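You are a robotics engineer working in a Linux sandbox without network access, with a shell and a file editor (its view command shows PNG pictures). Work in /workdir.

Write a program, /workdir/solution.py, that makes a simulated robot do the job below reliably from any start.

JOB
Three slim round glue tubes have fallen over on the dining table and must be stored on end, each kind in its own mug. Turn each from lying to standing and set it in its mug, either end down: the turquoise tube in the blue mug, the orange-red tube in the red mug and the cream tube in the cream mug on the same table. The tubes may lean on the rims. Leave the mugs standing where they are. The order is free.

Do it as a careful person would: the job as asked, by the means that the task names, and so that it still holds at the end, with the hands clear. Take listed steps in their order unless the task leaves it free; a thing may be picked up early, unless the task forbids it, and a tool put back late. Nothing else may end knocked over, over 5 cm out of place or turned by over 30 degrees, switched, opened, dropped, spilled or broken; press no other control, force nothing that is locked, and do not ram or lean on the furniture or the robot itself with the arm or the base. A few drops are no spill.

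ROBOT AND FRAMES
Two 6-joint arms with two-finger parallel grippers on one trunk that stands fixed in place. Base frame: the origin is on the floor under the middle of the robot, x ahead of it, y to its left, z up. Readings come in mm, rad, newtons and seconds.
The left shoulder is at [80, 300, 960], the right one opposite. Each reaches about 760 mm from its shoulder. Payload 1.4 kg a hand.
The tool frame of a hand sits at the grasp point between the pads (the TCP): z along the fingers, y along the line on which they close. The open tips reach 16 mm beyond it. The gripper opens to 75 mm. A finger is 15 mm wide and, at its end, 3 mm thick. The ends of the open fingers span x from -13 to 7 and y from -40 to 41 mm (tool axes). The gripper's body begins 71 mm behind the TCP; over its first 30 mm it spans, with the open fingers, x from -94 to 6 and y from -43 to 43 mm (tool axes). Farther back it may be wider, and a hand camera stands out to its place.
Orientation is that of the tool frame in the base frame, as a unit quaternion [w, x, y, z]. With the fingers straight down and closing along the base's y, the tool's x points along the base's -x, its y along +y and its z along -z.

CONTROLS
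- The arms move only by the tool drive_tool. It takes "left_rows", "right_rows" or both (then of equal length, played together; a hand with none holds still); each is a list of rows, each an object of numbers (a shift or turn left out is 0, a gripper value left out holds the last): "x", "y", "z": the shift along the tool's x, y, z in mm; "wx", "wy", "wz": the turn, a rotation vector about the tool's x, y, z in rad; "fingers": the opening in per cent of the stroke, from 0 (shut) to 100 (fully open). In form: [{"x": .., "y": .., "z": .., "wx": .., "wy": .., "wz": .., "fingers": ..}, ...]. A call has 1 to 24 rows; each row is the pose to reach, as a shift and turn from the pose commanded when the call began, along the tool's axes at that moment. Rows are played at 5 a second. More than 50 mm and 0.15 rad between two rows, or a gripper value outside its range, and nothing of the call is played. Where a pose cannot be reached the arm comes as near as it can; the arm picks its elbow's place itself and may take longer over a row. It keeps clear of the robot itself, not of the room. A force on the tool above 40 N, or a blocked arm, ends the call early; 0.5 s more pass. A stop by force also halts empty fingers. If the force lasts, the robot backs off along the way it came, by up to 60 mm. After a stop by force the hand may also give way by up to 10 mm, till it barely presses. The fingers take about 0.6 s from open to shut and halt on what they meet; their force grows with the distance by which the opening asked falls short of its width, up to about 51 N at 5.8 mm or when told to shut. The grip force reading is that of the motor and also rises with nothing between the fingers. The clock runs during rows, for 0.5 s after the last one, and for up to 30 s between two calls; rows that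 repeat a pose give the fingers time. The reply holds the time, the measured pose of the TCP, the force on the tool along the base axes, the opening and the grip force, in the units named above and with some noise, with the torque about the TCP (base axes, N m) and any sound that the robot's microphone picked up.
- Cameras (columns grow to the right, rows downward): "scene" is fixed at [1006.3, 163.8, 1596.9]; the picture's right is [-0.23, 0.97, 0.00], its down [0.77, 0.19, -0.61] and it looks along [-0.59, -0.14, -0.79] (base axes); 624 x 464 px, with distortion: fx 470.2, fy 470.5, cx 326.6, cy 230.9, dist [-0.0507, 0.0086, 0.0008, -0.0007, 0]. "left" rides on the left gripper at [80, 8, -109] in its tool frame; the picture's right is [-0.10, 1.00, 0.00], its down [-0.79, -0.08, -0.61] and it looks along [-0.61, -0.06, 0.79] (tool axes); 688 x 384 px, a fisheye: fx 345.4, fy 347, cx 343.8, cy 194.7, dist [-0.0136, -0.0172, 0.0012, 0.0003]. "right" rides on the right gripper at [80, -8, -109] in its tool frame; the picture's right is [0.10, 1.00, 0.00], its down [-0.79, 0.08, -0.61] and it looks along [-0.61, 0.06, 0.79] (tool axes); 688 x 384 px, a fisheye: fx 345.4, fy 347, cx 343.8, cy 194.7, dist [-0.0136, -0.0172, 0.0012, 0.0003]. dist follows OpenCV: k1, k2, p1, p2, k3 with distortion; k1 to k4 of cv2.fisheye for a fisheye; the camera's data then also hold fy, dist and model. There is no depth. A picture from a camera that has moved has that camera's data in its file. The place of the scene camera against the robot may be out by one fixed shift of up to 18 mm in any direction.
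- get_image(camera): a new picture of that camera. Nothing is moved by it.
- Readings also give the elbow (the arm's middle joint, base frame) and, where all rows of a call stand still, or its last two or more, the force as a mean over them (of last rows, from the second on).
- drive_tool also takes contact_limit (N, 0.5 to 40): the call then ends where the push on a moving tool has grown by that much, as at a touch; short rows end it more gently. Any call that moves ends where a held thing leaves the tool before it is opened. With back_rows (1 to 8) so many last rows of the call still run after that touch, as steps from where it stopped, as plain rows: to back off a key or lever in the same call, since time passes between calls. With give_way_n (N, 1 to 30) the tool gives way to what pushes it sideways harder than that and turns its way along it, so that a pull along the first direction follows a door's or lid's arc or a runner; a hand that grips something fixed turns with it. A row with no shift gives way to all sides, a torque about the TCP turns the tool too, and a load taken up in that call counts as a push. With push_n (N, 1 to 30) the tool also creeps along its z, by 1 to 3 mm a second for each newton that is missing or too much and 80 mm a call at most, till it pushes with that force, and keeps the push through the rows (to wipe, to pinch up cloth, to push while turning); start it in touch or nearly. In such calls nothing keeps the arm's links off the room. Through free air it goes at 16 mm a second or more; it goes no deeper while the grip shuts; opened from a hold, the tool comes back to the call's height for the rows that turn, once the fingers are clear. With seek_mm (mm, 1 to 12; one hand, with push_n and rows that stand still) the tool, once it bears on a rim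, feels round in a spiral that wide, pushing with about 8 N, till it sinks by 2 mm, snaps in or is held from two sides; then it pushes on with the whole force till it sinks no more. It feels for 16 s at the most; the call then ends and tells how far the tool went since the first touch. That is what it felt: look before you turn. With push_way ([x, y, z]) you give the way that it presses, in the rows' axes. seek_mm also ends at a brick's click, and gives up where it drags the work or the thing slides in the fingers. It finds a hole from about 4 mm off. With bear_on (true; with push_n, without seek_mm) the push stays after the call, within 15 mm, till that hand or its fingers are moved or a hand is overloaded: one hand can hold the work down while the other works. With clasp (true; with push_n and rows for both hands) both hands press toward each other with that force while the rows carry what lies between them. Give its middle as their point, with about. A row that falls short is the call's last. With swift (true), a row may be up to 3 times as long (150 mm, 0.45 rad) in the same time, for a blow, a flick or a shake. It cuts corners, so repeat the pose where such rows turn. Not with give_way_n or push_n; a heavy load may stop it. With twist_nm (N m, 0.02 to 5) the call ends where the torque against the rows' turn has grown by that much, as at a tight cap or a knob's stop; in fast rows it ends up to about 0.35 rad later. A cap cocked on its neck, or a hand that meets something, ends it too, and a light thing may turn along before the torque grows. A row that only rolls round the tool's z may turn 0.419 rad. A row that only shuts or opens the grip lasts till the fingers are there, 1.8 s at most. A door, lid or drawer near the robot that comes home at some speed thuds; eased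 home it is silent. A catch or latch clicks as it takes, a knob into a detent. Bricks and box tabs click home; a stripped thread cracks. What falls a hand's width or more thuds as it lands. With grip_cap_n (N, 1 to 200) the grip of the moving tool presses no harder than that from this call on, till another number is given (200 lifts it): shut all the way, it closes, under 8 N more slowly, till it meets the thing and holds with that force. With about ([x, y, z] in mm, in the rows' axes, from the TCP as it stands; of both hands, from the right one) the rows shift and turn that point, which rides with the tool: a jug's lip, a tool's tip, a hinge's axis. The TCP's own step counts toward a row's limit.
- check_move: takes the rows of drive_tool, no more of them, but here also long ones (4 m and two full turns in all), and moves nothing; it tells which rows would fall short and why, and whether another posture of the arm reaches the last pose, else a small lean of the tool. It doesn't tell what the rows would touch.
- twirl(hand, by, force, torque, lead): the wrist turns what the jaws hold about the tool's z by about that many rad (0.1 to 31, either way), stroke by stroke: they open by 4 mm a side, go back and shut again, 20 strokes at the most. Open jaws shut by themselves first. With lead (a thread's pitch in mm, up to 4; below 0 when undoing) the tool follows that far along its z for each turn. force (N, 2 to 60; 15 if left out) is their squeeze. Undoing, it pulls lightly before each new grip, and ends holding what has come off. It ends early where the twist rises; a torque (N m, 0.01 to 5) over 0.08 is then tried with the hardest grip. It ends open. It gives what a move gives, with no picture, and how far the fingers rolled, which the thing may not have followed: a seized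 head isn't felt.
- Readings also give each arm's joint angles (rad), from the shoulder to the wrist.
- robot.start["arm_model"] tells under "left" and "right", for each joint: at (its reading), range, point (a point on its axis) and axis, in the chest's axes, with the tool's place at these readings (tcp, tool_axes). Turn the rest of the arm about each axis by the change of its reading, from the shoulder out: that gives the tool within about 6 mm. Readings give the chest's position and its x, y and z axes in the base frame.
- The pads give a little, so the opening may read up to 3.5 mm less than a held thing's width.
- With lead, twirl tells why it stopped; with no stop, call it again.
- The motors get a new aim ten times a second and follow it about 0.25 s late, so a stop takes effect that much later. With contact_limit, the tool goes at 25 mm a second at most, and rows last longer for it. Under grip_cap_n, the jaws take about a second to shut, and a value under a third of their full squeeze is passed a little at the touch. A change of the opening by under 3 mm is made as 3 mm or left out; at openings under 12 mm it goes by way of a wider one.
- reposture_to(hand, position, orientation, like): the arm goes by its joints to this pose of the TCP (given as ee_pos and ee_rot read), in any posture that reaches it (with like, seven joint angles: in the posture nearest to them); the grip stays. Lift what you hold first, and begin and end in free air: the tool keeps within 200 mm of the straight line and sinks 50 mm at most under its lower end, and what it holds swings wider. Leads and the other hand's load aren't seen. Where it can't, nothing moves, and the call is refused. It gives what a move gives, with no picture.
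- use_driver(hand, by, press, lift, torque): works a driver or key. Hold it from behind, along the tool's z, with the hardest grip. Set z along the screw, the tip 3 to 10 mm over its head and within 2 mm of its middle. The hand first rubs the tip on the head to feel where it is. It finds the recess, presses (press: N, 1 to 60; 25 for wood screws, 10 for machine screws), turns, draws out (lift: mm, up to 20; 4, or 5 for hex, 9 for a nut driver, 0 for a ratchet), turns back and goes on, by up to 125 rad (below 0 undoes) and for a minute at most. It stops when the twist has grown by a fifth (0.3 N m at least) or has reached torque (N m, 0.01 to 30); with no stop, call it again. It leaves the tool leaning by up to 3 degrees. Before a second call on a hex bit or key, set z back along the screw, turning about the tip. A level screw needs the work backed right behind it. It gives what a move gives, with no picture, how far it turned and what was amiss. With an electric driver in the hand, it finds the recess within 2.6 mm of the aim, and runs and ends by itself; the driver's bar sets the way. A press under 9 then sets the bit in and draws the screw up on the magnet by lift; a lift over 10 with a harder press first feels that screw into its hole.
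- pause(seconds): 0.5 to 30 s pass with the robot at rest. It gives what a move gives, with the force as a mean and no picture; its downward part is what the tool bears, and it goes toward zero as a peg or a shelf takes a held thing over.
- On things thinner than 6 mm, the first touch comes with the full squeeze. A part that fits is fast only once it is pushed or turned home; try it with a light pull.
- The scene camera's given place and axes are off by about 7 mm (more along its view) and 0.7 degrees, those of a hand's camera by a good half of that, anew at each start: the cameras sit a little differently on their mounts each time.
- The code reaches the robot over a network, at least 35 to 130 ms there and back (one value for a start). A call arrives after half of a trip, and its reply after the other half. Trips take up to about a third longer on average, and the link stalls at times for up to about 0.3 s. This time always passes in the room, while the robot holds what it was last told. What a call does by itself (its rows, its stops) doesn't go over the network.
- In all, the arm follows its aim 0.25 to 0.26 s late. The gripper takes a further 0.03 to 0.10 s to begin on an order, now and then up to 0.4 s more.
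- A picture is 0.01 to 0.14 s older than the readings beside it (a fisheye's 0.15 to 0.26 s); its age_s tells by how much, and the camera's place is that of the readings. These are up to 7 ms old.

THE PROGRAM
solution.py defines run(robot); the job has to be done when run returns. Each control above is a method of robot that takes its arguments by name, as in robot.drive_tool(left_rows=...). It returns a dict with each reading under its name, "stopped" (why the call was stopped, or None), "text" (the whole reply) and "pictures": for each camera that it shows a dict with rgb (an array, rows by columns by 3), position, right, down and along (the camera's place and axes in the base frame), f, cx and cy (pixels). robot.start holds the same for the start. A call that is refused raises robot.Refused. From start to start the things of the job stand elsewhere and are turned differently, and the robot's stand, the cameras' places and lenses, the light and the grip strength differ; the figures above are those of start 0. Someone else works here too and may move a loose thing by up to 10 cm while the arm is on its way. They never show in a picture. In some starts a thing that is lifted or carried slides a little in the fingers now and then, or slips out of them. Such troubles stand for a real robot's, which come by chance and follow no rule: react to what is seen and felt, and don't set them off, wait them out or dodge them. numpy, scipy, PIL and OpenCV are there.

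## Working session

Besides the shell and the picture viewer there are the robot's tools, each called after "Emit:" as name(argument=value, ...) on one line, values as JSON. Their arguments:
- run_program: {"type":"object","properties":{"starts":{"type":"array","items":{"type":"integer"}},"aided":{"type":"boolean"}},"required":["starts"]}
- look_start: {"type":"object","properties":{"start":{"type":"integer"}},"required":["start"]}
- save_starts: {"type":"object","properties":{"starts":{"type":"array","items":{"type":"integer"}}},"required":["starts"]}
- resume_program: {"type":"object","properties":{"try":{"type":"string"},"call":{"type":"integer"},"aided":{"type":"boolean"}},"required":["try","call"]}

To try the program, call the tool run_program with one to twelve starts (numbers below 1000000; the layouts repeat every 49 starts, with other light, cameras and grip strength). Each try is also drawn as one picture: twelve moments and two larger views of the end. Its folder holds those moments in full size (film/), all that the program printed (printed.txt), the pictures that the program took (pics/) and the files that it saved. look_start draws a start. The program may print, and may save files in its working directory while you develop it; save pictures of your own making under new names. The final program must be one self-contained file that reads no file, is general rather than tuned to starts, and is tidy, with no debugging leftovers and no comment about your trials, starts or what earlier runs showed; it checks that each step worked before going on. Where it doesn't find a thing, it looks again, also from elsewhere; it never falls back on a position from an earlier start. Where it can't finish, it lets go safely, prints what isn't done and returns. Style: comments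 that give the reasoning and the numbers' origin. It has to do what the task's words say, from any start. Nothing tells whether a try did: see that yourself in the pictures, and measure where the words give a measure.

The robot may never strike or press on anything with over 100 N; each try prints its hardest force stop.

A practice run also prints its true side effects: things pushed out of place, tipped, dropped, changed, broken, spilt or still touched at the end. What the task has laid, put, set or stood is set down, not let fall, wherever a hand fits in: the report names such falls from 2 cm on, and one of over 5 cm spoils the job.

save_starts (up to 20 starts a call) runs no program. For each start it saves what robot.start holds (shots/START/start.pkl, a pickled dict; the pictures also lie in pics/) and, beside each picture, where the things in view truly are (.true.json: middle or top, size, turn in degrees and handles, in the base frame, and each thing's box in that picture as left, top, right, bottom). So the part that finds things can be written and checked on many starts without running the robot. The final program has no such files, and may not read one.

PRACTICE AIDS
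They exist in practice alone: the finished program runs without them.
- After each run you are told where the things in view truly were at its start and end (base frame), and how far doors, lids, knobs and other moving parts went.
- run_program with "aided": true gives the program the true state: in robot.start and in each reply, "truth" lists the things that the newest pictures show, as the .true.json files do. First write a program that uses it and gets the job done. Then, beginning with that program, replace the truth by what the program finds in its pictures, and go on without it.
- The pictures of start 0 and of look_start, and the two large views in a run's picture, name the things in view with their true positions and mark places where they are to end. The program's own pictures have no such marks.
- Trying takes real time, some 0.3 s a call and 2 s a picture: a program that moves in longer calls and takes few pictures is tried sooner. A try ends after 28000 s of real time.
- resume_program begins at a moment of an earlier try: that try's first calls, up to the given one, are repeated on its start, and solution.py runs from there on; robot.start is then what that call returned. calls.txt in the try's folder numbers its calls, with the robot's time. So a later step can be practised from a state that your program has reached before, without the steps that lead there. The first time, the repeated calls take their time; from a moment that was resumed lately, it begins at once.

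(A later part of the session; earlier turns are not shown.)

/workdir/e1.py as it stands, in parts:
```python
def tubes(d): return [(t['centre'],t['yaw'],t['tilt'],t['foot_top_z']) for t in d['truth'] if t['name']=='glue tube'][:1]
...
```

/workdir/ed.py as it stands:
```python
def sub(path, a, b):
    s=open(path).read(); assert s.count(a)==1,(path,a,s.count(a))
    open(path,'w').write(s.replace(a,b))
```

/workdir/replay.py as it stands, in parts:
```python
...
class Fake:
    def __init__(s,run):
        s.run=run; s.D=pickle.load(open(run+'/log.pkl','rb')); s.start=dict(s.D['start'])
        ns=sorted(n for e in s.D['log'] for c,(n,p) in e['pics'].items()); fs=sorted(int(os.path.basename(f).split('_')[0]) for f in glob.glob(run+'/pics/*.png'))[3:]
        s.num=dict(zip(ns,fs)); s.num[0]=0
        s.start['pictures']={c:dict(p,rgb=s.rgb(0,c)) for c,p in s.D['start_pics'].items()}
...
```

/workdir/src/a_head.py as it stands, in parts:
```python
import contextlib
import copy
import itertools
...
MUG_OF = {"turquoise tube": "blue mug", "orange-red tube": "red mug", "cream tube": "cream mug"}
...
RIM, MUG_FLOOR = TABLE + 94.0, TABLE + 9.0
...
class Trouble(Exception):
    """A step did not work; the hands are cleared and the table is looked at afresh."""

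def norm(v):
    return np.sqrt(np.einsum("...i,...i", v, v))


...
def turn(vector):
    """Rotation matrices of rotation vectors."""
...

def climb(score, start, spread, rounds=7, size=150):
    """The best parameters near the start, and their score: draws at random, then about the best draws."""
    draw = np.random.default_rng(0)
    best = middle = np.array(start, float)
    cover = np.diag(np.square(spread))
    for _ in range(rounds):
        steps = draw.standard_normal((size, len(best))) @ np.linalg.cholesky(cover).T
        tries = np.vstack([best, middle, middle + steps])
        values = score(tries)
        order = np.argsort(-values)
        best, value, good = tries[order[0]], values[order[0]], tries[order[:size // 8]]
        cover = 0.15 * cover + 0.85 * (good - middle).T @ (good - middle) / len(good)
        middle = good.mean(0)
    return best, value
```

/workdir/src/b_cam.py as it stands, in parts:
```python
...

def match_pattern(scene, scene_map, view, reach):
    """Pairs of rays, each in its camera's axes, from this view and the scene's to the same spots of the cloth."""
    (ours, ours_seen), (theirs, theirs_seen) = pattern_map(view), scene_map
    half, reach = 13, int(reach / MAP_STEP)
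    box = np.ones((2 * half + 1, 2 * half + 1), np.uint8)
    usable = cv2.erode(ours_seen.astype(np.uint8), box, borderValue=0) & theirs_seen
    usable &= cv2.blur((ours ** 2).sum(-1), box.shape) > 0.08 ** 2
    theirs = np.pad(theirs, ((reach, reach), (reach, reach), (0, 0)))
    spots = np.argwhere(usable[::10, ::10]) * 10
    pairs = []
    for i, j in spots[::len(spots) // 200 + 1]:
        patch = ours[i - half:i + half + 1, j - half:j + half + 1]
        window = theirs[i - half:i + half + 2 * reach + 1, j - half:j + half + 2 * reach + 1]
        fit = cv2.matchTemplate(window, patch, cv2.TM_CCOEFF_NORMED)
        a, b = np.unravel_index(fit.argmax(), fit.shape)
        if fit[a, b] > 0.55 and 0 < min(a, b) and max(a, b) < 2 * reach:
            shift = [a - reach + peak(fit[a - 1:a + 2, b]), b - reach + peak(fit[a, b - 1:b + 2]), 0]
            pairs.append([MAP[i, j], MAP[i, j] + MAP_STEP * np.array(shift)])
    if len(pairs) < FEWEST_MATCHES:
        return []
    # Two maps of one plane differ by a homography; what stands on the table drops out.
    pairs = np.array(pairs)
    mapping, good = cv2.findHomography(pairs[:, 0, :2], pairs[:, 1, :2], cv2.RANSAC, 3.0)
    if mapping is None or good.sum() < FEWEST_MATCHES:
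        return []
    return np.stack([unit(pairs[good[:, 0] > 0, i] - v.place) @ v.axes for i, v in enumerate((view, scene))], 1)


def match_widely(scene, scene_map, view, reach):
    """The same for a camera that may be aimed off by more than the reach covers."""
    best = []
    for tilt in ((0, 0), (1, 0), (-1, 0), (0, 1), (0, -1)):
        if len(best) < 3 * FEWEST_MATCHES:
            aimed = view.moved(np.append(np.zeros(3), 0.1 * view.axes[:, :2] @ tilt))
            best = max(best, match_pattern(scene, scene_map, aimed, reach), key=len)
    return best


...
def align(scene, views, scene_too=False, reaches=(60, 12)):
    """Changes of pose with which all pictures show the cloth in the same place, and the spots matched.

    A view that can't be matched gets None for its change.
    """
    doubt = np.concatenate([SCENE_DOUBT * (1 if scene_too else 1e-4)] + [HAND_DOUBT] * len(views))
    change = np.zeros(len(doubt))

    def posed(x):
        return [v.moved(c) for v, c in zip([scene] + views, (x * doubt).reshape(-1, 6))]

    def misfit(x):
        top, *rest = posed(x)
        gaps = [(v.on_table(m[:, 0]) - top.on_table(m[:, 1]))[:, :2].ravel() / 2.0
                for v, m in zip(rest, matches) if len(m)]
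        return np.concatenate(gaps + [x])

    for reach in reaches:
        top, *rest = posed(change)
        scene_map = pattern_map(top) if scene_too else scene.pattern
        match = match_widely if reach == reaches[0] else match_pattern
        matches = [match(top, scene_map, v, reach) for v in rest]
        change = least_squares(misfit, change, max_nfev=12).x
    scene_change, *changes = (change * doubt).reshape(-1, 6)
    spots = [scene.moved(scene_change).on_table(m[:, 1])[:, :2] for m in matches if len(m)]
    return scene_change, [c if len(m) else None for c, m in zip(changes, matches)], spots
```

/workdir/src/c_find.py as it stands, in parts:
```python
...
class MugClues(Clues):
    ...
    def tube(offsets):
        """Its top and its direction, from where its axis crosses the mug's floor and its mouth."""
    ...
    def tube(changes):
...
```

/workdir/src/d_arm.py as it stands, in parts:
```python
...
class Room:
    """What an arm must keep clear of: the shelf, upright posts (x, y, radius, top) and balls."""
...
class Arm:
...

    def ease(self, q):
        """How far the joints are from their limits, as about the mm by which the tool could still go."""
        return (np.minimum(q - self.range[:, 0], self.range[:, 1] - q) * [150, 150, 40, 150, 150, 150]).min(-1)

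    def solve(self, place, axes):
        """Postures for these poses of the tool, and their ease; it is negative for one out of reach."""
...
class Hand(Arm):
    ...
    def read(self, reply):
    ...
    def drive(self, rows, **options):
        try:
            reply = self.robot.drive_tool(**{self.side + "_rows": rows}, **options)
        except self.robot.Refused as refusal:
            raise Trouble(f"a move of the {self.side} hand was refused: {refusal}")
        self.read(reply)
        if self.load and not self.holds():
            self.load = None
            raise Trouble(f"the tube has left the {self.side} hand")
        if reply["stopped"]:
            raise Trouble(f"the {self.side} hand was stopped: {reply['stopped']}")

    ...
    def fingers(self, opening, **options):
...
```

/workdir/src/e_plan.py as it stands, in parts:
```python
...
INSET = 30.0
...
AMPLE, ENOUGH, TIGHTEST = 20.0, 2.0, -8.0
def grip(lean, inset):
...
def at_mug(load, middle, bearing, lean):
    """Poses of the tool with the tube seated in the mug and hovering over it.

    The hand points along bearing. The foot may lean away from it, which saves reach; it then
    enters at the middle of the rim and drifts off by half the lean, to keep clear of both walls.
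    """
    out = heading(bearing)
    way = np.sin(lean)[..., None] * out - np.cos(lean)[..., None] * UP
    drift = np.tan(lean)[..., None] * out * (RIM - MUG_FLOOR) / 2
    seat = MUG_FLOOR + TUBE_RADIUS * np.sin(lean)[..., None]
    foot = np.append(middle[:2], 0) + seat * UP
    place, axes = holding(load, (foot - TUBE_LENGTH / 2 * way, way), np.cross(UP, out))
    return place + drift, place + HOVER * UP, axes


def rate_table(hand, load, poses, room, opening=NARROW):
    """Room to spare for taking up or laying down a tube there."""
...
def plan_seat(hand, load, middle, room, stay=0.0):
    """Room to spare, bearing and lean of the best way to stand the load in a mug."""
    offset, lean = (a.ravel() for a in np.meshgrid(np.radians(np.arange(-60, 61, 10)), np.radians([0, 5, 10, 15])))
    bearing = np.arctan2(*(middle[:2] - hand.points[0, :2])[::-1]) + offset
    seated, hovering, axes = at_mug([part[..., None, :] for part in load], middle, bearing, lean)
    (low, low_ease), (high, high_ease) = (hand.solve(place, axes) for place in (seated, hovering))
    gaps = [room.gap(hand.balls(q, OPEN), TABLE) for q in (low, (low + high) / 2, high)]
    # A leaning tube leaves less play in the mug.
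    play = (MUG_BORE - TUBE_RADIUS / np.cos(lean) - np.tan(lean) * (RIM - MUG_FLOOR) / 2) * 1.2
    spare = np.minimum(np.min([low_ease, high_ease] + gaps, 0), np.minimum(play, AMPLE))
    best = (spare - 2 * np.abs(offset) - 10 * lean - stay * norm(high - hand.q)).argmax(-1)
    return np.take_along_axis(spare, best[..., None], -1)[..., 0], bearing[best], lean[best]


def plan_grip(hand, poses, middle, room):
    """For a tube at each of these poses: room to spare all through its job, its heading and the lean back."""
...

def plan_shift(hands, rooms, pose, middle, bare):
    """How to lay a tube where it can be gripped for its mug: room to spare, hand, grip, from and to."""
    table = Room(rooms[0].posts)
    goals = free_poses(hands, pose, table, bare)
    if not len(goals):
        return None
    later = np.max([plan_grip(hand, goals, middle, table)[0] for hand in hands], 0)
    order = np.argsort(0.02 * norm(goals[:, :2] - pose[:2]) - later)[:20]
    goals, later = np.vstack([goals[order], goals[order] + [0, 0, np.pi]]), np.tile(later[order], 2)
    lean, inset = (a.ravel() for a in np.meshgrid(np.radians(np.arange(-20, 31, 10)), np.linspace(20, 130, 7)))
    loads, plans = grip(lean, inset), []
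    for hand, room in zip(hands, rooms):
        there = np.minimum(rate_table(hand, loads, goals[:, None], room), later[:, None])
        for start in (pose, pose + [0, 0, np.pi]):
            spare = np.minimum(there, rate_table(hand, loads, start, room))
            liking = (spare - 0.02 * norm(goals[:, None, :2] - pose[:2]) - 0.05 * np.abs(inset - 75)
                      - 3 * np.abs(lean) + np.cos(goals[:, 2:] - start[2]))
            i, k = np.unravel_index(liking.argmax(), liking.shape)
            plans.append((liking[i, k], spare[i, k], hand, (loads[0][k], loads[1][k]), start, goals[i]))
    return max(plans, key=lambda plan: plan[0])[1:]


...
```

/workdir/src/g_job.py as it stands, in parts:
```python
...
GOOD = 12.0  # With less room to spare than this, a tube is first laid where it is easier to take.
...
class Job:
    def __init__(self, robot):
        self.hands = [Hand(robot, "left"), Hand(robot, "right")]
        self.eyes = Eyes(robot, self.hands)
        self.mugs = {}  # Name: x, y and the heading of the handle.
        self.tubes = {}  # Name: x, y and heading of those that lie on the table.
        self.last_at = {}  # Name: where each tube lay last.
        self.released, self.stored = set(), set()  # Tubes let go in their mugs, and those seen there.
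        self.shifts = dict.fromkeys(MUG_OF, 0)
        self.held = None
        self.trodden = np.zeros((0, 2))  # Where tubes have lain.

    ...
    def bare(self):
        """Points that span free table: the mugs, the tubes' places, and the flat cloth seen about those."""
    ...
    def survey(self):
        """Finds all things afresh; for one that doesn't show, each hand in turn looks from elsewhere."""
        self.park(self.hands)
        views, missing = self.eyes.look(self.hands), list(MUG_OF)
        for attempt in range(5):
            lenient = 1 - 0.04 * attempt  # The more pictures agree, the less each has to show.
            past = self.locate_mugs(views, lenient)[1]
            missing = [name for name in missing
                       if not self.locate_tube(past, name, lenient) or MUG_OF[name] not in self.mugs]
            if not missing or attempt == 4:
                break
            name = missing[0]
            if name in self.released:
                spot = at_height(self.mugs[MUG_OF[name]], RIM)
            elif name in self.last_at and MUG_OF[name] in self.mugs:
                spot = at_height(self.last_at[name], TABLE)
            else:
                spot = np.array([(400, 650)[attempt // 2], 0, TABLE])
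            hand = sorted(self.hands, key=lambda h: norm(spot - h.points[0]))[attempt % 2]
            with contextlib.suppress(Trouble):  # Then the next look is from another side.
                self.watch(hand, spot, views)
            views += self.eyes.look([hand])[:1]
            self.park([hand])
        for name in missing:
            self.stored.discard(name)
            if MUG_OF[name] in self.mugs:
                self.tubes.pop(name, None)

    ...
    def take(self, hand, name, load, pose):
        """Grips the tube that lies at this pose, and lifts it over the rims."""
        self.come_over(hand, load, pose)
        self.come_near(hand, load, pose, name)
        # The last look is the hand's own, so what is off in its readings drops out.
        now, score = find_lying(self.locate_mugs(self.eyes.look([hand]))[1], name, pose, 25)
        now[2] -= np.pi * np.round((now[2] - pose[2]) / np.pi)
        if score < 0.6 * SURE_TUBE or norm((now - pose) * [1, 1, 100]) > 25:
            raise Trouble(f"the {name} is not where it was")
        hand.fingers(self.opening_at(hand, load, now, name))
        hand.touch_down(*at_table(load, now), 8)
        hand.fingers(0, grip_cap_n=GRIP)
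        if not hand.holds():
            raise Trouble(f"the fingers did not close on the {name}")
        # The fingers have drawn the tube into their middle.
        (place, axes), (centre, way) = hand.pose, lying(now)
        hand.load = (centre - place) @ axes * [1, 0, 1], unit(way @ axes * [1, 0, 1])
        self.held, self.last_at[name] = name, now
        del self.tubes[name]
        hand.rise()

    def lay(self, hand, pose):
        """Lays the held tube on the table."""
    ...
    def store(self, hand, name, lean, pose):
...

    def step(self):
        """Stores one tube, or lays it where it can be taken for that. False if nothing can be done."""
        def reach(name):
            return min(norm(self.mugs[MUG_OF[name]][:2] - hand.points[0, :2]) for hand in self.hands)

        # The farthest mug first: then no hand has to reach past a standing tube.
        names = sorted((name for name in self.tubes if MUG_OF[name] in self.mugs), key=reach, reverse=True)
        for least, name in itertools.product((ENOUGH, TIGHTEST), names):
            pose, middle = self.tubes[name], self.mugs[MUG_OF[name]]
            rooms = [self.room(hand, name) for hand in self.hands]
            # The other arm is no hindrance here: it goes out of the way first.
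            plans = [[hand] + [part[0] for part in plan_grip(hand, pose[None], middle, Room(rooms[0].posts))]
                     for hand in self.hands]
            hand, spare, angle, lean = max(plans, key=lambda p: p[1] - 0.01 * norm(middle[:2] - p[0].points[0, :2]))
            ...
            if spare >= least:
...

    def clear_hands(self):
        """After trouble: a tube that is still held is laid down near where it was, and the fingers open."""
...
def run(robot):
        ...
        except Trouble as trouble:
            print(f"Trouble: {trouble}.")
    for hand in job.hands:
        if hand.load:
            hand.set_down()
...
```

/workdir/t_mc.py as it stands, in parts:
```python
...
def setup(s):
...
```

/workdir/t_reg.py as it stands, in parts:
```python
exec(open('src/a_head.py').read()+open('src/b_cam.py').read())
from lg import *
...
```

```bash
cd /workdir && export OMP_NUM_THREADS=1 OPENBLAS_NUM_THREADS=1; python - <<'EOF'
from ed import sub
sub('src/a_head.py','import contextlib\n','import collections\nimport contextlib\n')
sub('src/a_head.py','''def norm(v):''','''class Slip(Trouble):
    """A tube has left the fingers. That says nothing against the plan."""


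def norm(v):''')
sub('src/d_arm.py','raise Trouble(f"the tube has left','raise Slip(f"the tube has left')
sub('src/e_plan.py','''    The hand points along bearing. The foot may lean away from it, which saves reach; it then
    enters at the middle of the rim and drifts off by half the lean, to keep clear of both walls.
''','''    The hand points along bearing. The foot may lean away from it, which saves reach, or towards it,
    which lifts the wrist; it then enters at the middle of the rim and drifts off by half the lean,
    to keep clear of both walls.
''')
sub('src/e_plan.py','TUBE_RADIUS * np.sin(lean)[..., None]','TUBE_RADIUS * np.abs(np.sin(lean))[..., None]')
sub('src/e_plan.py','''    offset, lean = (a.ravel() for a in np.meshgrid(np.radians(np.arange(-60, 61, 10)), np.radians([0, 5, 10, 15])))
''','''    offset, lean = np.radians(pairs(np.arange(-60, 61, 10), np.arange(-10, 16, 5)))
''')
sub('src/e_plan.py','- np.tan(lean) * (RIM - MUG_FLOOR) / 2) * 1.2','- np.abs(np.tan(lean)) * (RIM - MUG_FLOOR) / 2) * 1.2')
sub('src/e_plan.py','- 10 * lean - stay','- 10 * np.abs(lean) - stay')
sub('src/e_plan.py','''    lean, inset = (a.ravel() for a in np.meshgrid(np.radians(np.arange(-20, 31, 10)), np.linspace(20, 130, 7)))
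''','''    lean, inset = pairs(np.radians(np.arange(-20, 31, 10)), np.linspace(20, 130, 7))
''')
sub('src/a_head.py','''def climb(''','''def pairs(first, second):
    """Each of the first values with each of the second, as two rows."""
    return np.reshape(np.meshgrid(first, second), (2, -1))


def climb(''')
s=open('src/b_cam.py').read()
a=s.index('def match_pattern'); b=s.index('def match_widely'); s=s[:a]+s[a:b].replace('pairs = ','matches = ').replace('pairs.append','matches.append').replace('len(pairs)','len(matches)').replace('(pairs)','(matches)').replace('pairs[','matches[')+s[b:]
open('src/b_cam.py','w').write(s)
sub('src/e_plan.py','def plan_shift(hands, rooms, pose, middle, bare):','def plan_shift(hands, rooms, handicaps, pose, middle, bare):')
sub('src/e_plan.py','for hand, room in zip(hands, rooms):','for hand, room, handicap in zip(hands, rooms, handicaps):')
sub('src/e_plan.py','spare = np.minimum(there, rate_table(hand, loads, start, room))','spare = np.minimum(there, rate_table(hand, loads, start, room)) - handicap')
s=open('src/g_job.py').read()
a=s.index('    def step(self):'); b=s.index('    def clear_hands')
s=s[:a]+'''    def advance(self, name, least):
        """Stores a tube, or lays it where it can be taken for that; False if neither leaves so much room to spare."""
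        pose, middle = self.tubes[name], self.mugs[MUG_OF[name]]
        rooms = [self.room(hand, name) for hand in self.hands]
        # What has gone wrong twice is made to look worse, so that another way gets its turn.
        handicaps = [9.0 * max(self.setbacks[name, hand.side] - 1, 0) for hand in self.hands]
        plans = []
        for hand, room, handicap in zip(self.hands, rooms, handicaps):
            # The other arm is no hindrance here: it goes out of the way first.
            spare, angle, lean = np.ravel(plan_grip(hand, pose[None], middle, Room(room.posts)))
            plans.append((spare - handicap, hand, angle, lean))
        spare, hand, angle, lean = max(plans, key=lambda plan: plan[0] - 0.01 * plan[1].distance(middle))
        if spare < (GOOD if self.shifts[name] < 2 else least):
            shift = plan_shift(self.hands, rooms, handicaps, pose, middle, self.bare())
            if shift and shift[0] > max(spare + 4, least):
                _, hand, load, start, goal = shift
                self.attempt = name, hand.side
                self.take(hand, name, load, start)
                self.lay(hand, goal)
                self.shifts[name] += 1
                return True
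        if spare >= least:
            self.attempt = name, hand.side
            self.store(hand, name, lean, np.append(pose[:2], angle))
        return spare >= least

    def step(self):
        """Gets on with one tube. False if nothing can be done."""
        # The farthest mug first: then no hand has to reach past a standing tube.
        names = sorted((name for name in self.tubes if MUG_OF[name] in self.mugs),
                       key=lambda name: -min(hand.distance(self.mugs[MUG_OF[name]]) for hand in self.hands))
        return any(self.advance(name, least) for least in (ENOUGH, TIGHTEST) for name in names)

'''+s[b:]
open('src/g_job.py','w').write(s)
sub('src/g_job.py','''        self.shifts = dict.fromkeys(MUG_OF, 0)
''','''        self.shifts = collections.Counter()  # How often each tube has been laid elsewhere.
        self.attempt, self.setbacks = None, collections.Counter()  # By tube and hand.
''')
sub('src/g_job.py','''            print(f"Trouble: {trouble}.")
''','''            print(f"Trouble: {trouble}.")
            job.setbacks[job.attempt] += not isinstance(trouble, Slip)
''')
sub('src/g_job.py','key=lambda h: norm(spot - h.points[0]))','key=lambda h: h.distance(spot))')
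sub('src/d_arm.py','''    def ease(self, q):''','''    def distance(self, spot):
        """From the shoulder, over the ground."""
        return norm(spot[:2] - self.points[0, :2])

    def ease(self, q):''')
EOF
./build.sh dbg.py; (timeout 560 python t_mc.py 0 0 3 > mc0.txt 2>&1 & timeout 560 python t_mc.py 1 0 3 > mc1.txt 2>&1; wait); cat mc0.txt mc1.txt; python t_mcv.py | cut -c1-400
```

```text
75 fails [] shifts 0.3333333333333333 t 2.117744302749634
72 fails [(47, 1)] shifts 0.3611111111111111 t 2.476377328236898
undisturbed shifts [(0, 1), (2, 1), (14, 1), (20, 1), (24, 1), (28, 1), (34, 1), (9, 1), (21, 1), (23, 1), (27, 1), (29, 1), (37, 1), (39, 1), (47, 1)] hist [96 51]
```

```bash
cd /workdir && export OMP_NUM_THREADS=1 OPENBLAS_NUM_THREADS=1; python - <<'EOF'
from t_mc import *
np.set_printoptions(precision=2)
for s in (1,3,7,11,13,19,33,35,43,6,16,30):
    job,edge=setup(s); name='cream tube'; pose=job.tubes[name]; middle=job.mugs['cream mug']; h=job.hands[1]; room=Room(job.room(h,name).posts)
    spare,angle,lean=np.ravel(plan_grip(h,pose[None],middle,room)); load=grip(lean,np.array(INSET)); sp,b,t=plan_seat(h,load,middle,room)
    seated,hov,axes=at_mug(load,middle,b,t)
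    print(s,pose,middle,'spare %.0f angle %.0f lean %.0f | seat %.0f bearing %.0f tilt %.0f'%(spare,np.degrees(angle),np.degrees(lean),sp,np.degrees(b),np.degrees(t)),h.solve(seated,axes)[0])
EOF
```

```text
1 [ 475. -150.    0.] [721.98  17.47  -1.52] spare 14 angle 180 lean -10 | seat 14 bearing 26 tilt -10 [ 0.45  1.28  0.94 -0.65  1.57  0.  ]
3 [ 475. -200.    0.] [ 765.   -167.61   -0.23] spare 20 angle 180 lean -5 | seat 20 bearing 11 tilt -5 [ 0.19  1.17  1.17 -0.77  1.57 -0.  ]
7 [ 475. -150.    0.] [ 746.95 -132.74   -1.41] spare 16 angle 180 lean -10 | seat 16 bearing 14 tilt -10 [ 0.24  1.16  1.2  -0.79  1.57  0.  ]
11 [ 475. -150.    0.] [ 718.15 -138.78   -2.06] spare 16 angle 180 lean -10 | seat 16 bearing 14 tilt -10 [ 0.24  1.06  1.42 -0.91  1.57  0.  ]
13 [ 475. -150.    0.] [ 750.71 -114.69   -1.71] spare 16 angle 180 lean -10 | seat 16 bearing 15 tilt -10 [ 0.26  1.19  1.13 -0.75  1.57 -0.  ]
19 [ 475. -200.    0.] [ 717.92 -214.7    -0.38] spare 20 angle 180 lean -5 | seat 20 bearing 7 tilt -5 [ 0.13  0.99  1.56 -0.98  1.57 -0.  ]
33 [477.   -53.    -0.79] [ 720.37 -248.15   -2.67] spare 20 angle -45 lean 15 | seat 20 bearing 5 tilt 0 [ 0.08  0.89  1.48 -0.54  1.57  0.  ]
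35 [ 475. -200.    0.] [ 766.64 -168.55   -1.5 ] spare 20 angle 180 lean -5 | seat 20 bearing 11 tilt -5 [ 0.18  1.18  1.16 -0.77  1.57 -0.  ]
43 [ 475. -200.    0.] [ 746.97 -191.45   -0.77] spare 20 angle 180 lean -5 | seat 20 bearing 9 tilt -5 [ 0.16  1.09  1.34 -0.87  1.57  0.  ]
6 [ 475. -200.    0.] [ 734.15 -205.78   -2.06] spare 20 angle 180 lean -5 | seat 20 bearing 8 tilt -5 [ 0.14  1.04  1.45 -0.92  1.57  0.  ]
16 [ 475. -200.    0.] [ 733.95 -209.51   -0.84] spare 20 angle 180 lean -5 | seat 20 bearing 8 tilt -5 [ 0.13  1.04  1.45 -0.92  1.57 -0.  ]
30 [ 475. -200.    0.] [702.63 -97.74   1.29] spare 20 angle 180 lean -5 | seat 20 bearing 17 tilt -5 [ 0.3   1.02  1.49 -0.95  1.57  0.  ]
```

Emit:
run_program(starts=[26,39,40,41,42,43,44,45,48,50,56,62], aided=true)

```text
start 26: the program ran to its end; ended at 393 s after 234 calls; force stops 0; side effects: glue stick on the floor; picture: runs/015_start26/film.png
truly, at the start (base frame, mm): glue tube middle [275.0, -70.0, 774.0], turned -90.0 degrees; mug middle [500.0, -12.0, 807.0], turned 134.0 degrees; glue tube middle [245.0, 50.0, 774.0], turned -90.0 degrees; mug middle [412.0, 214.0, 807.0], turned -7.0 degrees; glue tube middle [425.0, -150.0, 774.0], turned -90.0 degrees; mug middle [705.0, -168.0, 807.0], turned -74.0 degrees; mobile phone middle [410.0, 420.0, 765.0], turned -140.0 degrees
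truly, at the end (base frame, mm): glue tube middle [518.0, -23.0, 841.0], turned -62.0 degrees; mug middle [500.0, -12.0, 807.0], turned 134.0 degrees; glue tube middle [400.0, 214.0, 841.0], turned -164.0 degrees; mug middle [412.0, 214.0, 807.0], turned -7.0 degrees; mug middle [706.0, -168.0, 807.0], turned -74.0 degrees; mobile phone middle [410.0, 420.0, 765.0], turned -140.0 degrees
truly, parts that move: remote control channel button slides from 0 (shut) to 3 (open) mm: -0 at the start, -0 to -0 on the way, -0 at the end

take #6 r crea a-20 426,-150  td-5 | lay #22 430,-190  td-1
take #43 r crea a0 441,-191  td+2 | stand #61   STOP 62 stopped in row 6 (right hand): the held thing left the tool; the comma 0.0 Trouble: the tube has left the right hand.
 [survey +4] [BAD cream tube 999 #93]
take #94 r turq a15 278,-71  td+6 | stand #111  e332 e305  td-2 [survey +4] [BAD cream tube 999 #164]
take #165 l oran a10 249,48  td+3 | stand #180  e305 e288  td-3 [survey +4] [BAD cream tube 999 #234]Not done: the cream tube was not seen to stand in the cream mug.

end #234 t393 cpu 134

start 39: the program ran to its end; ended at 261 s after 191 calls; force stops 0; side effects: none; picture: runs/015_start39/film.png
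truly, at the start (base frame, mm): glue tube middle [375.0, -120.0, 774.0], turned -90.0 degrees; mug middle [627.0, -45.0, 807.0], turned -158.0 degrees; glue tube middle [345.0, 0.0, 774.0], turned -90.0 degrees; mug middle [494.0, 161.0, 807.0], turned 24.0 degrees; glue tube middle [525.0, -200.0, 774.0], turned -90.0 degrees; mug middle [740.0, -184.0, 807.0], turned -79.0 degrees; mobile phone middle [510.0, 370.0, 765.0], turned -140.0 degrees
truly, at the end (base frame, mm): glue tube middle [646.0, -38.0, 841.0], turned -20.0 degrees; mug middle [627.0, -45.0, 807.0], turned -158.0 degrees; glue tube middle [481.0, 156.0, 841.0], turned -135.0 degrees; mug middle [494.0, 161.0, 807.0], turned 24.0 degrees; glue tube middle [736.0, -164.0, 841.0], turned -14.0 degrees; mug middle [740.0, -184.0, 807.0], turned -79.0 degrees; mobile phone middle [510.0, 370.0, 765.0], turned -140.0 degrees
truly, parts that move: remote control channel button slides from 0 (shut) to 3 (open) mm: -0 at the start, -0 to -0 on the way, -0 at the end; remote control power button slides from 0 (shut) to 3 (open) mm: -0 at the start, -0 to -0 on the way, -0 at the end

take #6 r crea a-10 532,-198  td-0 | lay #21 510,-230  td-3
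take #44 r crea a-5 504,-235  td-0 | stand #60  e1 e3  td-4
take #91 r turq a10 380,-119  td-1 | stand #107  e3 e3  td-1
take #138 l oran a0 350,1  td+3 | stand #155  e4 e6 e5  td-3
end #191 t260 cpu 53

start 40: the program ran to its end; ended at 198 s after 156 calls; force stops 0; side effects: none; picture: runs/015_start40/film.png
truly, at the start (base frame, mm): glue tube middle [275.0, -120.0, 774.0], turned -90.0 degrees; mug middle [581.0, -85.0, 807.0], turned -23.0 degrees; glue tube middle [245.0, 0.0, 774.0], turned -90.0 degrees; mug middle [461.0, 160.0, 807.0], turned -14.0 degrees; glue tube middle [425.0, -200.0, 774.0], turned -90.0 degrees; mug middle [720.0, -192.0, 807.0], turned -107.0 degrees; mobile phone middle [410.0, 370.0, 765.0], turned -140.0 degrees
truly, at the end (base frame, mm): glue tube middle [567.0, -78.0, 841.0], turned -54.0 degrees; mug middle [581.0, -85.0, 807.0], turned -23.0 degrees; glue tube middle [449.0, 165.0, 841.0], turned -151.0 degrees; mug middle [461.0, 160.0, 807.0], turned -14.0 degrees; glue tube middle [727.0, -171.0, 841.0], turned -57.0 degrees; mug middle [720.0, -192.0, 807.0], turned -107.0 degrees; mobile phone middle [410.0, 370.0, 765.0], turned -140.0 degrees
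truly, parts that move: remote control channel button slides from 0 (shut) to 3 (open) mm: -0 at the start, -0 to -0 on the way, -0 at the end; remote control power button slides from 0 (shut) to 3 (open) mm: -0 at the start, -0 to -0 on the way, -0 at the end

take #8 r crea a5 426,-199  td-3 | stand #25  e1 e1  td-5
take #60 r turq a15 275,-120  td-4 | stand #76  e3 e2  td-3
take #108 l oran a15 244,-0  td+2 | stand #125  e5 e1  td-2
end #156 t198 cpu 36

start 41: the program ran to its end; ended at 257 s after 191 calls; force stops 0; side effects: none; picture: runs/015_start41/film.png
truly, at the start (base frame, mm): glue tube middle [275.0, -170.0, 774.0], turned -90.0 degrees; mug middle [556.0, -79.0, 807.0], turned -83.0 degrees; glue tube middle [245.0, -50.0, 774.0], turned -90.0 degrees; mug middle [441.0, 115.0, 807.0], turned -7.0 degrees; glue tube middle [425.0, -250.0, 774.0], turned -90.0 degrees; mug middle [700.0, -161.0, 807.0], turned -89.0 degrees; mobile phone middle [410.0, 320.0, 765.0], turned -140.0 degrees
truly, at the end (base frame, mm): glue tube middle [558.0, -60.0, 841.0], turned -65.0 degrees; mug middle [556.0, -79.0, 807.0], turned -83.0 degrees; glue tube middle [429.0, 115.0, 841.0], turned -164.0 degrees; mug middle [441.0, 115.0, 807.0], turned -7.0 degrees; glue tube middle [701.0, -141.0, 841.0], turned -57.0 degrees; mug middle [700.0, -161.0, 807.0], turned -89.0 degrees; mobile phone middle [410.0, 320.0, 765.0], turned -140.0 degrees
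truly, parts that move: remote control power button slides from 0 (shut) to 3 (open) mm: -0 at the start, -0 to -0 on the way, -0 at the end; remote control channel button slides from 0 (shut) to 3 (open) mm: -0 at the start, -0 to -0 on the way, -0 at the end

take #8 r crea a10 425,-250  td+0  STOP 23 stopped in row 3 (right hand): the held thing left the tool; the comma 0.0 Trouble: the tube has left the right hand.

take #36 r crea a10 423,-252  td-1 | stand #53  e2 e2  td-7
take #86 r turq a15 275,-170  td+1 | stand #101  e3 e4 e4  td+0
take #137 l oran a15 246,-51  td+3 | stand #155  e3 e3  td-3 [survey +1]
end #191 t257 cpu 47

start 42: the program ran to its end; ended at 194 s after 150 calls; force stops 0; side effects: none; picture: runs/015_start42/film.png
truly, at the start (base frame, mm): glue tube middle [325.0, -170.0, 774.0], turned -90.0 degrees; mug middle [568.0, -72.0, 807.0], turned 167.0 degrees; glue tube middle [295.0, -50.0, 774.0], turned -90.0 degrees; mug middle [461.0, 95.0, 807.0], turned -72.0 degrees; glue tube middle [475.0, -250.0, 774.0], turned -90.0 degrees; mug middle [770.0, -199.0, 807.0], turned 169.0 degrees; mobile phone middle [460.0, 320.0, 765.0], turned -140.0 degrees
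truly, at the end (base frame, mm): glue tube middle [590.0, -75.0, 841.0], turned -65.0 degrees; mug middle [568.0, -72.0, 807.0], turned 167.0 degrees; glue tube middle [457.0, 111.0, 841.0], turned -152.0 degrees; mug middle [461.0, 95.0, 807.0], turned -72.0 degrees; glue tube middle [786.0, -201.0, 841.0], turned -79.0 degrees; mug middle [770.0, -199.0, 807.0], turned 169.0 degrees; mobile phone middle [460.0, 320.0, 765.0], turned -140.0 degrees
truly, parts that move: remote control channel button slides from 0 (shut) to 3 (open) mm: -0 at the start, -0 to -0 on the way, -0 at the end; remote control power button slides from 0 (shut) to 3 (open) mm: -0 at the start, -0 to -0 on the way, -0 at the end

take #8 r crea a0 471,-253  td-1 | stand #23  e2 e3  td-5
take #57 r turq a15 322,-172  td-2 | stand #73  e2 e3  td-4
take #104 l oran a5 293,-53  td+1 | stand #121  e1 e2  td-1
end #150 t194 cpu 38

start 43: the program ran to its end; ended at 221 s after 166 calls; force stops 0; side effects: none; picture: runs/015_start43/film.png
truly, at the start (base frame, mm): glue tube middle [325.0, -120.0, 774.0], turned -90.0 degrees; mug middle [578.0, 15.0, 807.0], turned -93.0 degrees; glue tube middle [295.0, 0.0, 774.0], turned -90.0 degrees; mug middle [423.0, 188.0, 807.0], turned 92.0 degrees; glue tube middle [475.0, -200.0, 774.0], turned -90.0 degrees; mug middle [761.0, -205.0, 807.0], turned -44.0 degrees; mobile phone middle [460.0, 370.0, 765.0], turned -140.0 degrees
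truly, at the end (base frame, mm): glue tube middle [584.0, 35.0, 841.0], turned -48.0 degrees; mug middle [578.0, 15.0, 807.0], turned -93.0 degrees; glue tube middle [431.0, 166.0, 841.0], turned -67.0 degrees; mug middle [423.0, 188.0, 807.0], turned 92.0 degrees; glue tube middle [747.0, -192.0, 841.0], turned -78.0 degrees; mug middle [761.0, -205.0, 807.0], turned -44.0 degrees; mobile phone middle [460.0, 370.0, 765.0], turned -140.0 degrees
truly, parts that move: remote control channel button slides from 0 (shut) to 3 (open) mm: -0 at the start, -0 to -0 on the way, -0 at the end; remote control power button slides from 0 (shut) to 3 (open) mm: -0 at the start, -0 to -0 on the way, -0 at the end

take #8 r crea a-5 478,-200  td+0 | stand #24  e9 [sight +2] e9  td+2
take #67 r turq a15 325,-119  td-2 | stand #83  e3 e2  td-3
take #117 l oran a15 294,2  td+2 | stand #133  [sight +1] e7 e3  td-3
end #166 t220 cpu 45

start 44: the program ran to its end; ended at 225 s after 164 calls; force stops 0; side effects: none; picture: runs/015_start44/film.png
truly, at the start (base frame, mm): glue tube middle [275.0, -120.0, 774.0], turned -90.0 degrees; mug middle [541.0, -27.0, 807.0], turned -100.0 degrees; glue tube middle [245.0, 0.0, 774.0], turned -90.0 degrees; mug middle [386.0, 162.0, 807.0], turned -169.0 degrees; glue tube middle [425.0, -200.0, 774.0], turned -90.0 degrees; mug middle [701.0, -213.0, 807.0], turned -45.0 degrees; mobile phone middle [410.0, 370.0, 765.0], turned -140.0 degrees
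truly, at the end (base frame, mm): glue tube middle [551.0, -9.0, 841.0], turned -67.0 degrees; mug middle [541.0, -27.0, 807.0], turned -100.0 degrees; glue tube middle [410.0, 162.0, 841.0], turned -161.0 degrees; mug middle [386.0, 162.0, 807.0], turned -169.0 degrees; glue tube middle [689.0, -196.0, 841.0], turned -96.0 degrees; mug middle [701.0, -213.0, 807.0], turned -45.0 degrees; mobile phone middle [410.0, 370.0, 765.0], turned -140.0 degrees
truly, parts that move: remote control channel button slides from 0 (shut) to 3 (open) mm: -0 at the start, -0 to -0 on the way, -0 at the end; remote control power button slides from 0 (shut) to 3 (open) mm: -0 at the start, -0 to -0 on the way, -0 at the end

take #8 r crea a10 421,-198  td-1 | stand #24  e7 [sight +1] e4  td-6
take #63 r turq a15 271,-119  td+0 | stand #78  [sight +1] e3 [sight +1] e6  td-1
take #119 l oran a15 241,0  td+3 | stand #135  e1 e1  td-4
end #164 t225 cpu 41

start 45: the program ran to its end; ended at 364 s after 253 calls; force stops 0; side effects: none; picture: runs/015_start45/film.png
truly, at the start (base frame, mm): glue tube middle [275.0, -170.0, 774.0], turned -90.0 degrees; mug middle [488.0, -106.0, 807.0], turned 151.0 degrees; glue tube middle [245.0, -50.0, 774.0], turned -90.0 degrees; mug middle [434.0, 96.0, 807.0], turned -48.0 degrees; glue tube middle [425.0, -250.0, 774.0], turned -90.0 degrees; mug middle [672.0, -228.0, 807.0], turned -152.0 degrees; mobile phone middle [410.0, 320.0, 765.0], turned -140.0 degrees
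truly, at the end (base frame, mm): glue tube middle [508.0, -112.0, 841.0], turned -23.0 degrees; mug middle [488.0, -106.0, 807.0], turned 151.0 degrees; glue tube middle [428.0, 110.0, 841.0], turned -126.0 degrees; mug middle [434.0, 96.0, 807.0], turned -48.0 degrees; glue tube middle [689.0, -217.0, 841.0], turned 69.0 degrees; mug middle [672.0, -228.0, 807.0], turned -152.0 degrees; mobile phone middle [410.0, 320.0, 765.0], turned -140.0 degrees
truly, parts that move: remote control channel button slides from 0 (shut) to 3 (open) mm: -0 at the start, -0 to -0 on the way, -0 at the end; remote control power button slides from 0 (shut) to 3 (open) mm: -0 at the start, -0 to -0 on the way, -0 at the end

take #8 r crea a10 419,-250  td+3  STOP 25 stopped in row 3 (right hand): the held thing left the tool; the comma 0.0 Trouble: the tube has left the right hand.

take #37 r crea a10 415,-256Trouble: there is no room for the right hand at the cream tube.
  REACH 46 n: row 2 (row 2: joint 4 at its end (1 is at the shoulder); short by 2
take #54 r crea a0 496,-243 [unreg r #62]  td+0 | lay #70 490,-250  td-1
take #92 r crea a10 484,-253  td+3 | stand #109  e305 e275  td-5
take #142 r turq a15 270,-171  td+4 | stand #157  [sight +1] e1 [sight +1] e3  td-2 [survey +1]
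take #200 l oran a10 239,-51  td+3 | stand #217  e3 e3  td-2 [survey +1]
end #253 t364 cpu 75

start 48: the program ran to its end; ended at 249 s after 189 calls; force stops 0; side effects: none; picture: runs/015_start48/film.png
truly, at the start (base frame, mm): glue tube middle [275.0, -70.0, 774.0], turned -90.0 degrees; mug middle [534.0, 30.0, 807.0], turned -118.0 degrees; glue tube middle [245.0, 50.0, 774.0], turned -90.0 degrees; mug middle [403.0, 234.0, 807.0], turned -164.0 degrees; glue tube middle [425.0, -150.0, 774.0], turned -90.0 degrees; mug middle [701.0, -111.0, 807.0], turned -82.0 degrees; mobile phone middle [410.0, 420.0, 765.0], turned -140.0 degrees
truly, at the end (base frame, mm): glue tube middle [546.0, 42.0, 841.0], turned -118.0 degrees; mug middle [534.0, 30.0, 807.0], turned -118.0 degrees; glue tube middle [424.0, 237.0, 841.0], turned -2.0 degrees; mug middle [403.0, 234.0, 807.0], turned -164.0 degrees; glue tube middle [701.0, -93.0, 841.0], turned -71.0 degrees; mug middle [701.0, -111.0, 807.0], turned -82.0 degrees; mobile phone middle [410.0, 420.0, 765.0], turned -140.0 degrees
truly, parts that move: remote control channel button slides from 0 (shut) to 3 (open) mm: -0 at the start, -0 to -0 on the way, -0 at the end; remote control power button slides from 0 (shut) to 3 (open) mm: -0 at the start, -0 to -0 on the way, -0 at the end

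take #8 r crea a5 424,-152  td+0 | stand #24  e1 e5 e2  td-5
take #62 l turq a5 275,-72  td+2 | stand #79  e4 e4 e3  td-4
take #119 l oran a15 244,48Trouble: the orange-red tube is not where it was.

take #136 l oran a5 318,-16  td+1 | stand #154  [sight +1] e2 e4  td-6
end #189 t249 cpu 52

start 50: the program ran to its end; ended at 268 s after 189 calls; force stops 0; side effects: none; picture: runs/015_start50/film.png
truly, at the start (base frame, mm): glue tube middle [325.0, -70.0, 774.0], turned -90.0 degrees; mug middle [550.0, 39.0, 807.0], turned -85.0 degrees; glue tube middle [295.0, 50.0, 774.0], turned -90.0 degrees; mug middle [487.0, 191.0, 807.0], turned -12.0 degrees; glue tube middle [475.0, -150.0, 774.0], turned -90.0 degrees; mug middle [723.0, -2.0, 807.0], turned -87.0 degrees; mobile phone middle [460.0, 420.0, 765.0], turned -140.0 degrees
truly, at the end (base frame, mm): glue tube middle [550.0, 59.0, 841.0], turned -27.0 degrees; mug middle [550.0, 39.0, 807.0], turned -85.0 degrees; glue tube middle [474.0, 197.0, 841.0], turned -146.0 degrees; mug middle [487.0, 191.0, 807.0], turned -13.0 degrees; glue tube middle [728.0, 18.0, 841.0], turned 126.0 degrees; mug middle [723.0, -2.0, 807.0], turned -87.0 degrees; mobile phone middle [460.0, 420.0, 765.0], turned -140.0 degrees
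truly, parts that move: remote control channel button slides from 0 (shut) to 3 (open) mm: -0 at the start, -0 to -0 on the way, -0 at the end; remote control power button slides from 0 (shut) to 3 (open) mm: -0 at the start, -0 to -0 on the way, -0 at the end

take #6 r crea a0 480,-151  td-2 | lay #21 490,-150  td-1
take #41 r crea a10 491,-154  td+4 | stand #58  e2 e2  td-4
take #92 r turq a15 329,-71  td-1 | stand #109  e2 e2  td-1
take #143 l oran a5 299,50  td+1 | stand #158  e3 e3  td-4
end #189 t267 cpu 53

start 56: the program ran to its end; ended at 351 s after 244 calls; force stops 0; side effects: none; picture: runs/015_start56/film.png
truly, at the start (base frame, mm): glue tube middle [325.0, -70.0, 774.0], turned -90.0 degrees; mug middle [589.0, 14.0, 807.0], turned 126.0 degrees; glue tube middle [295.0, 50.0, 774.0], turned -90.0 degrees; mug middle [492.0, 256.0, 807.0], turned 25.0 degrees; glue tube middle [475.0, -150.0, 774.0], turned -90.0 degrees; mug middle [750.0, -152.0, 807.0], turned -81.0 degrees; mobile phone middle [460.0, 420.0, 765.0], turned -140.0 degrees
truly, at the end (base frame, mm): glue tube middle [602.0, -2.0, 841.0], turned -18.0 degrees; mug middle [589.0, 14.0, 807.0], turned 126.0 degrees; glue tube middle [479.0, 247.0, 841.0], turned -125.0 degrees; mug middle [492.0, 256.0, 807.0], turned 25.0 degrees; glue tube middle [753.0, -132.0, 841.0], turned 153.0 degrees; mug middle [750.0, -152.0, 807.0], turned -81.0 degrees; mobile phone middle [460.0, 420.0, 765.0], turned -140.0 degrees
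truly, parts that move: remote control channel button slides from 0 (shut) to 3 (open) mm: -0 at the start, -0 to -0 on the way, -0 at the end; remote control power button slides from 0 (shut) to 3 (open) mm: -0 at the start, -0 to -0 on the way, -0 at the end

take #6 r crea a0 477,-150Trouble: the cream tube is not where it was.

take #21 r crea a-10 526,-210  td-1 | lay #36 530,-210  td-1
take #58 r crea a15 533,-217  td-1 | stand #74  e3 e3  td-5
take #110 r turq a15 329,-70  td+4 | stand #127  e1 e7 e5  td-0
take #163 l oran a15 300,48  td+5  STOP 179 stopped in row 4 (left hand): the held thing left the tool; the comman 0.0 Trouble: the tube has left the left hand.

take #191 l oran a15 303,49  td+5 | stand #208  e1 e1  td-0 [survey +1]
end #244 t351 cpu 75

start 62: the program ran to its end; ended at 220 s after 170 calls; force stops 0; side effects: none; picture: runs/015_start62/film.png
truly, at the start (base frame, mm): glue tube middle [325.0, -70.0, 774.0], turned -90.0 degrees; mug middle [581.0, 7.0, 807.0], turned 132.0 degrees; glue tube middle [295.0, 50.0, 774.0], turned -90.0 degrees; mug middle [541.0, 153.0, 807.0], turned 171.0 degrees; glue tube middle [475.0, -150.0, 774.0], turned -90.0 degrees; mug middle [748.0, -134.0, 807.0], turned -98.0 degrees; mobile phone middle [460.0, 420.0, 765.0], turned -140.0 degrees
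truly, at the end (base frame, mm): glue tube middle [595.0, -5.0, 841.0], turned -146.0 degrees; mug middle [581.0, 7.0, 807.0], turned 132.0 degrees; glue tube middle [564.0, 148.0, 841.0], turned -116.0 degrees; mug middle [541.0, 153.0, 807.0], turned 171.0 degrees; glue tube middle [750.0, -120.0, 841.0], turned -86.0 degrees; mug middle [748.0, -134.0, 807.0], turned -98.0 degrees; mobile phone middle [460.0, 420.0, 765.0], turned -140.0 degrees
truly, parts that move: remote control channel button slides from 0 (shut) to 3 (open) mm: -0 at the start, -0 to -0 on the way, -0 at the end; remote control power button slides from 0 (shut) to 3 (open) mm: -0 at the start, -0 to -0 on the way, -0 at the end

take #8 r crea a-10 473,-141  td+1 | stand #26  e3 e2  td-7
take #60 l turq a-5 325,-62  td+3 | stand #78  e1 e6 e2 e4  td-6
take #122 l oran a15 295,56  td+1 | stand #139  e3 e3  td-7
end #170 t220 cpu 44
```

```bash
cd /workdir && export OMP_NUM_THREADS=1 OPENBLAS_NUM_THREADS=1; cat > t_slip.py <<'EOF'
from replay import *
import sys
for run in sorted(glob.glob('runs/01[0-9]_*'))[:]:
    if not os.path.exists(run+'/log.pkl'): continue
    D=pickle.load(open(run+'/log.pkl','rb')); M=D['moves']; L=D['log']
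    for k,(n,side,rows,d) in enumerate(M):
        if d['stopped'] and 'left the tool' in d['stopped']:
            g=max(j for j in range(k) if 'grip_cap_n' in M[j][2]); e0=[e for e in L if e['n']<n][-1]; e1=[e for e in L if e['n']>n][0]; name=e0['name']
            p=np.array(d[side+'_ee_pos']); p0=np.array(M[g][3][side+'_ee_pos']); w,x,y,z=d[side+'_ee_rot']; A=Rotation.from_quat([x,y,z,w]).as_matrix()
            end=e1['true'][name][0] if e1['true'] else np.full(3,np.nan); R=rows[side+'_rows']; v=np.array([R[1][a]-R[0][a] for a in 'xyz']) if len(R)>1 else np.zeros(3)
            print(run[5:].replace('start',''),name[:4],'dt %.1f'%(d['time']-M[g][3]['time']),'calls',k-g,'from',p0.round()[:2],'at',p.round(),'dist %.0f'%norm(p-p0),'tilt %.0f'%np.degrees(np.arcsin(-A[2,0])),'v %.0f'%(5*norm(v)),'end',end.round()[:2],'rolled %.0f'%norm((end-p-45*A[:,0])[:2]))
EOF
python t_slip.py; sed -n 58,66p runs/015_start26/calls.txt | cut -c1-200
```

```text
010_13 oran dt 3.8 calls 2 from [334.  45.] at [383.  42. 949.] dist 178 tilt 3 v 103 end [396. -47.] rolled 107
010_2 crea dt 1.8 calls 1 from [ 499. -219.] at [ 495. -219.  862.] dist 84 tilt -11 v 115 end [ 517. -252.] rolled 4
010_2 turq dt 3.4 calls 2 from [ 419. -166.] at [ 425. -165.  892.] dist 116 tilt -9 v 100 end [ 449. -168.] rolled 69
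010_34 crea dt 2.1 calls 1 from [ 536. -148.] at [ 534. -150.  873.] dist 92 tilt 13 v 115 end [ 542. -175.] rolled 59
010_34 oran dt 3.0 calls 2 from [391.  47.] at [405.  38. 892.] dist 115 tilt -3 v 102 end [365.  30.] rolled 12
010_47 turq dt 2.6 calls 1 from [ 367. -125.] at [ 364. -125.  850.] dist 68 tilt -19 v 118 end [ 336. -121.] rolled 15
011_13 crea dt 1.9 calls 1 from [ 472. -156.] at [ 470. -158.  848.] dist 69 tilt -4 v 113 end [ 478. -152.] rolled 54
011_7 crea dt 2.5 calls 1 from [488. -85.] at [485. -89. 882.] dist 106 tilt -5 v 105 end [ 483. -105.] rolled 38
013_15 crea dt 1.8 calls 1 from [ 454. -290.] at [ 458. -291.  850.] dist 72 tilt -17 v 119 end [ 434. -258.] rolled 2
013_20 oran dt 2.3 calls 1 from [ 452. -110.] at [ 448. -111.  846.] dist 69 tilt -4 v 105 end [ 399. -111.] rolled 4
013_24 oran dt 2.2 calls 1 from [385. -58.] at [384. -59. 845.] dist 64 tilt -14 v 104 end [364. -56.] rolled 23
013_24 oran dt 1.8 calls 1 from [404. -63.] at [401. -64. 850.] dist 70 tilt -9 v 119 end [357. -37.] rolled 25
013_25 crea dt 48.2 calls 15 from [ 471. -200.] at [ 488. -201.  934.] dist 160 tilt 10 v 121 end [ 584. -186.] rolled 140
013_26 crea dt 2.9 calls 2 from [ 485. -217.] at [ 513. -217.  908.] dist 129 tilt -9 v 110 end [ 617. -131.] rolled 141
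013_27 turq dt 2.2 calls 1 from [ 421. -113.] at [ 420. -116.  874.] dist 99 tilt -8 v 119 end [ 422. -157.] rolled 64
014_26 turq dt 3.1 calls 2 from [323. -84.] at [338. -77. 917.] dist 134 tilt -11 v 110 end [339. -85.] rolled 46
014_26 turq dt 2.1 calls 1 from [340. -98.] at [ 338. -101.  887.] dist 110 tilt -5 v 124 end [338. -88.] rolled 47
014_28 turq dt 2.0 calls 1 from [ 414. -167.] at [ 412. -169.  846.] dist 70 tilt -15 v 107 end [ 367. -173.] rolled 7
014_30 oran dt 3.0 calls 2 from [336.  10.] at [345.   3. 906.] dist 126 tilt -7 v 95 end [340. -15.] rolled 44
014_35 crea dt 5.8 calls 3 from [ 562. -259.] at [ 543. -236.  958.] dist 182 tilt 22 v 76 end [ 642. -292.] rolled 155
014_35 crea dt 2.4 calls 1 from [ 494. -165.] at [ 490. -168.  862.] dist 80 tilt -21 v 105 end [ 513. -214.] rolled 17
014_36 turq dt 3.4 calls 2 from [310. -82.] at [325. -91. 912.] dist 134 tilt 0 v 89 end [ 328. -147.] rolled 74
015_26 crea dt 5.2 calls 3 from [ 479. -198.] at [ 526. -185. 1019.] dist 246 tilt 27 v 105 end [nan nan] rolled nan
015_41 crea dt 2.4 calls 1 from [ 468. -250.] at [ 465. -251.  822.] dist 46 tilt -13 v 98 end [ 424. -252.] rolled 4
015_45 crea dt 2.8 calls 2 from [ 467. -253.] at [ 482. -252.  869.] dist 90 tilt -5 v 121 end [ 422. -256.] rolled 16
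015_56 oran dt 2.5 calls 1 from [339.  56.] at [337.  58. 854.] dist 72 tilt -20 v 119 end [298.  51.] rolled 9
58 79.8 s drive_tool
59 83.4 s drive_tool
60 84.9 s drive_tool
61 85.9 s drive_tool
62 88.6 s drive_tool
63 90.7 s drive_tool
64 92.7 s drive_tool
65 95.2 s drive_tool
66 97.8 s drive_tool
```

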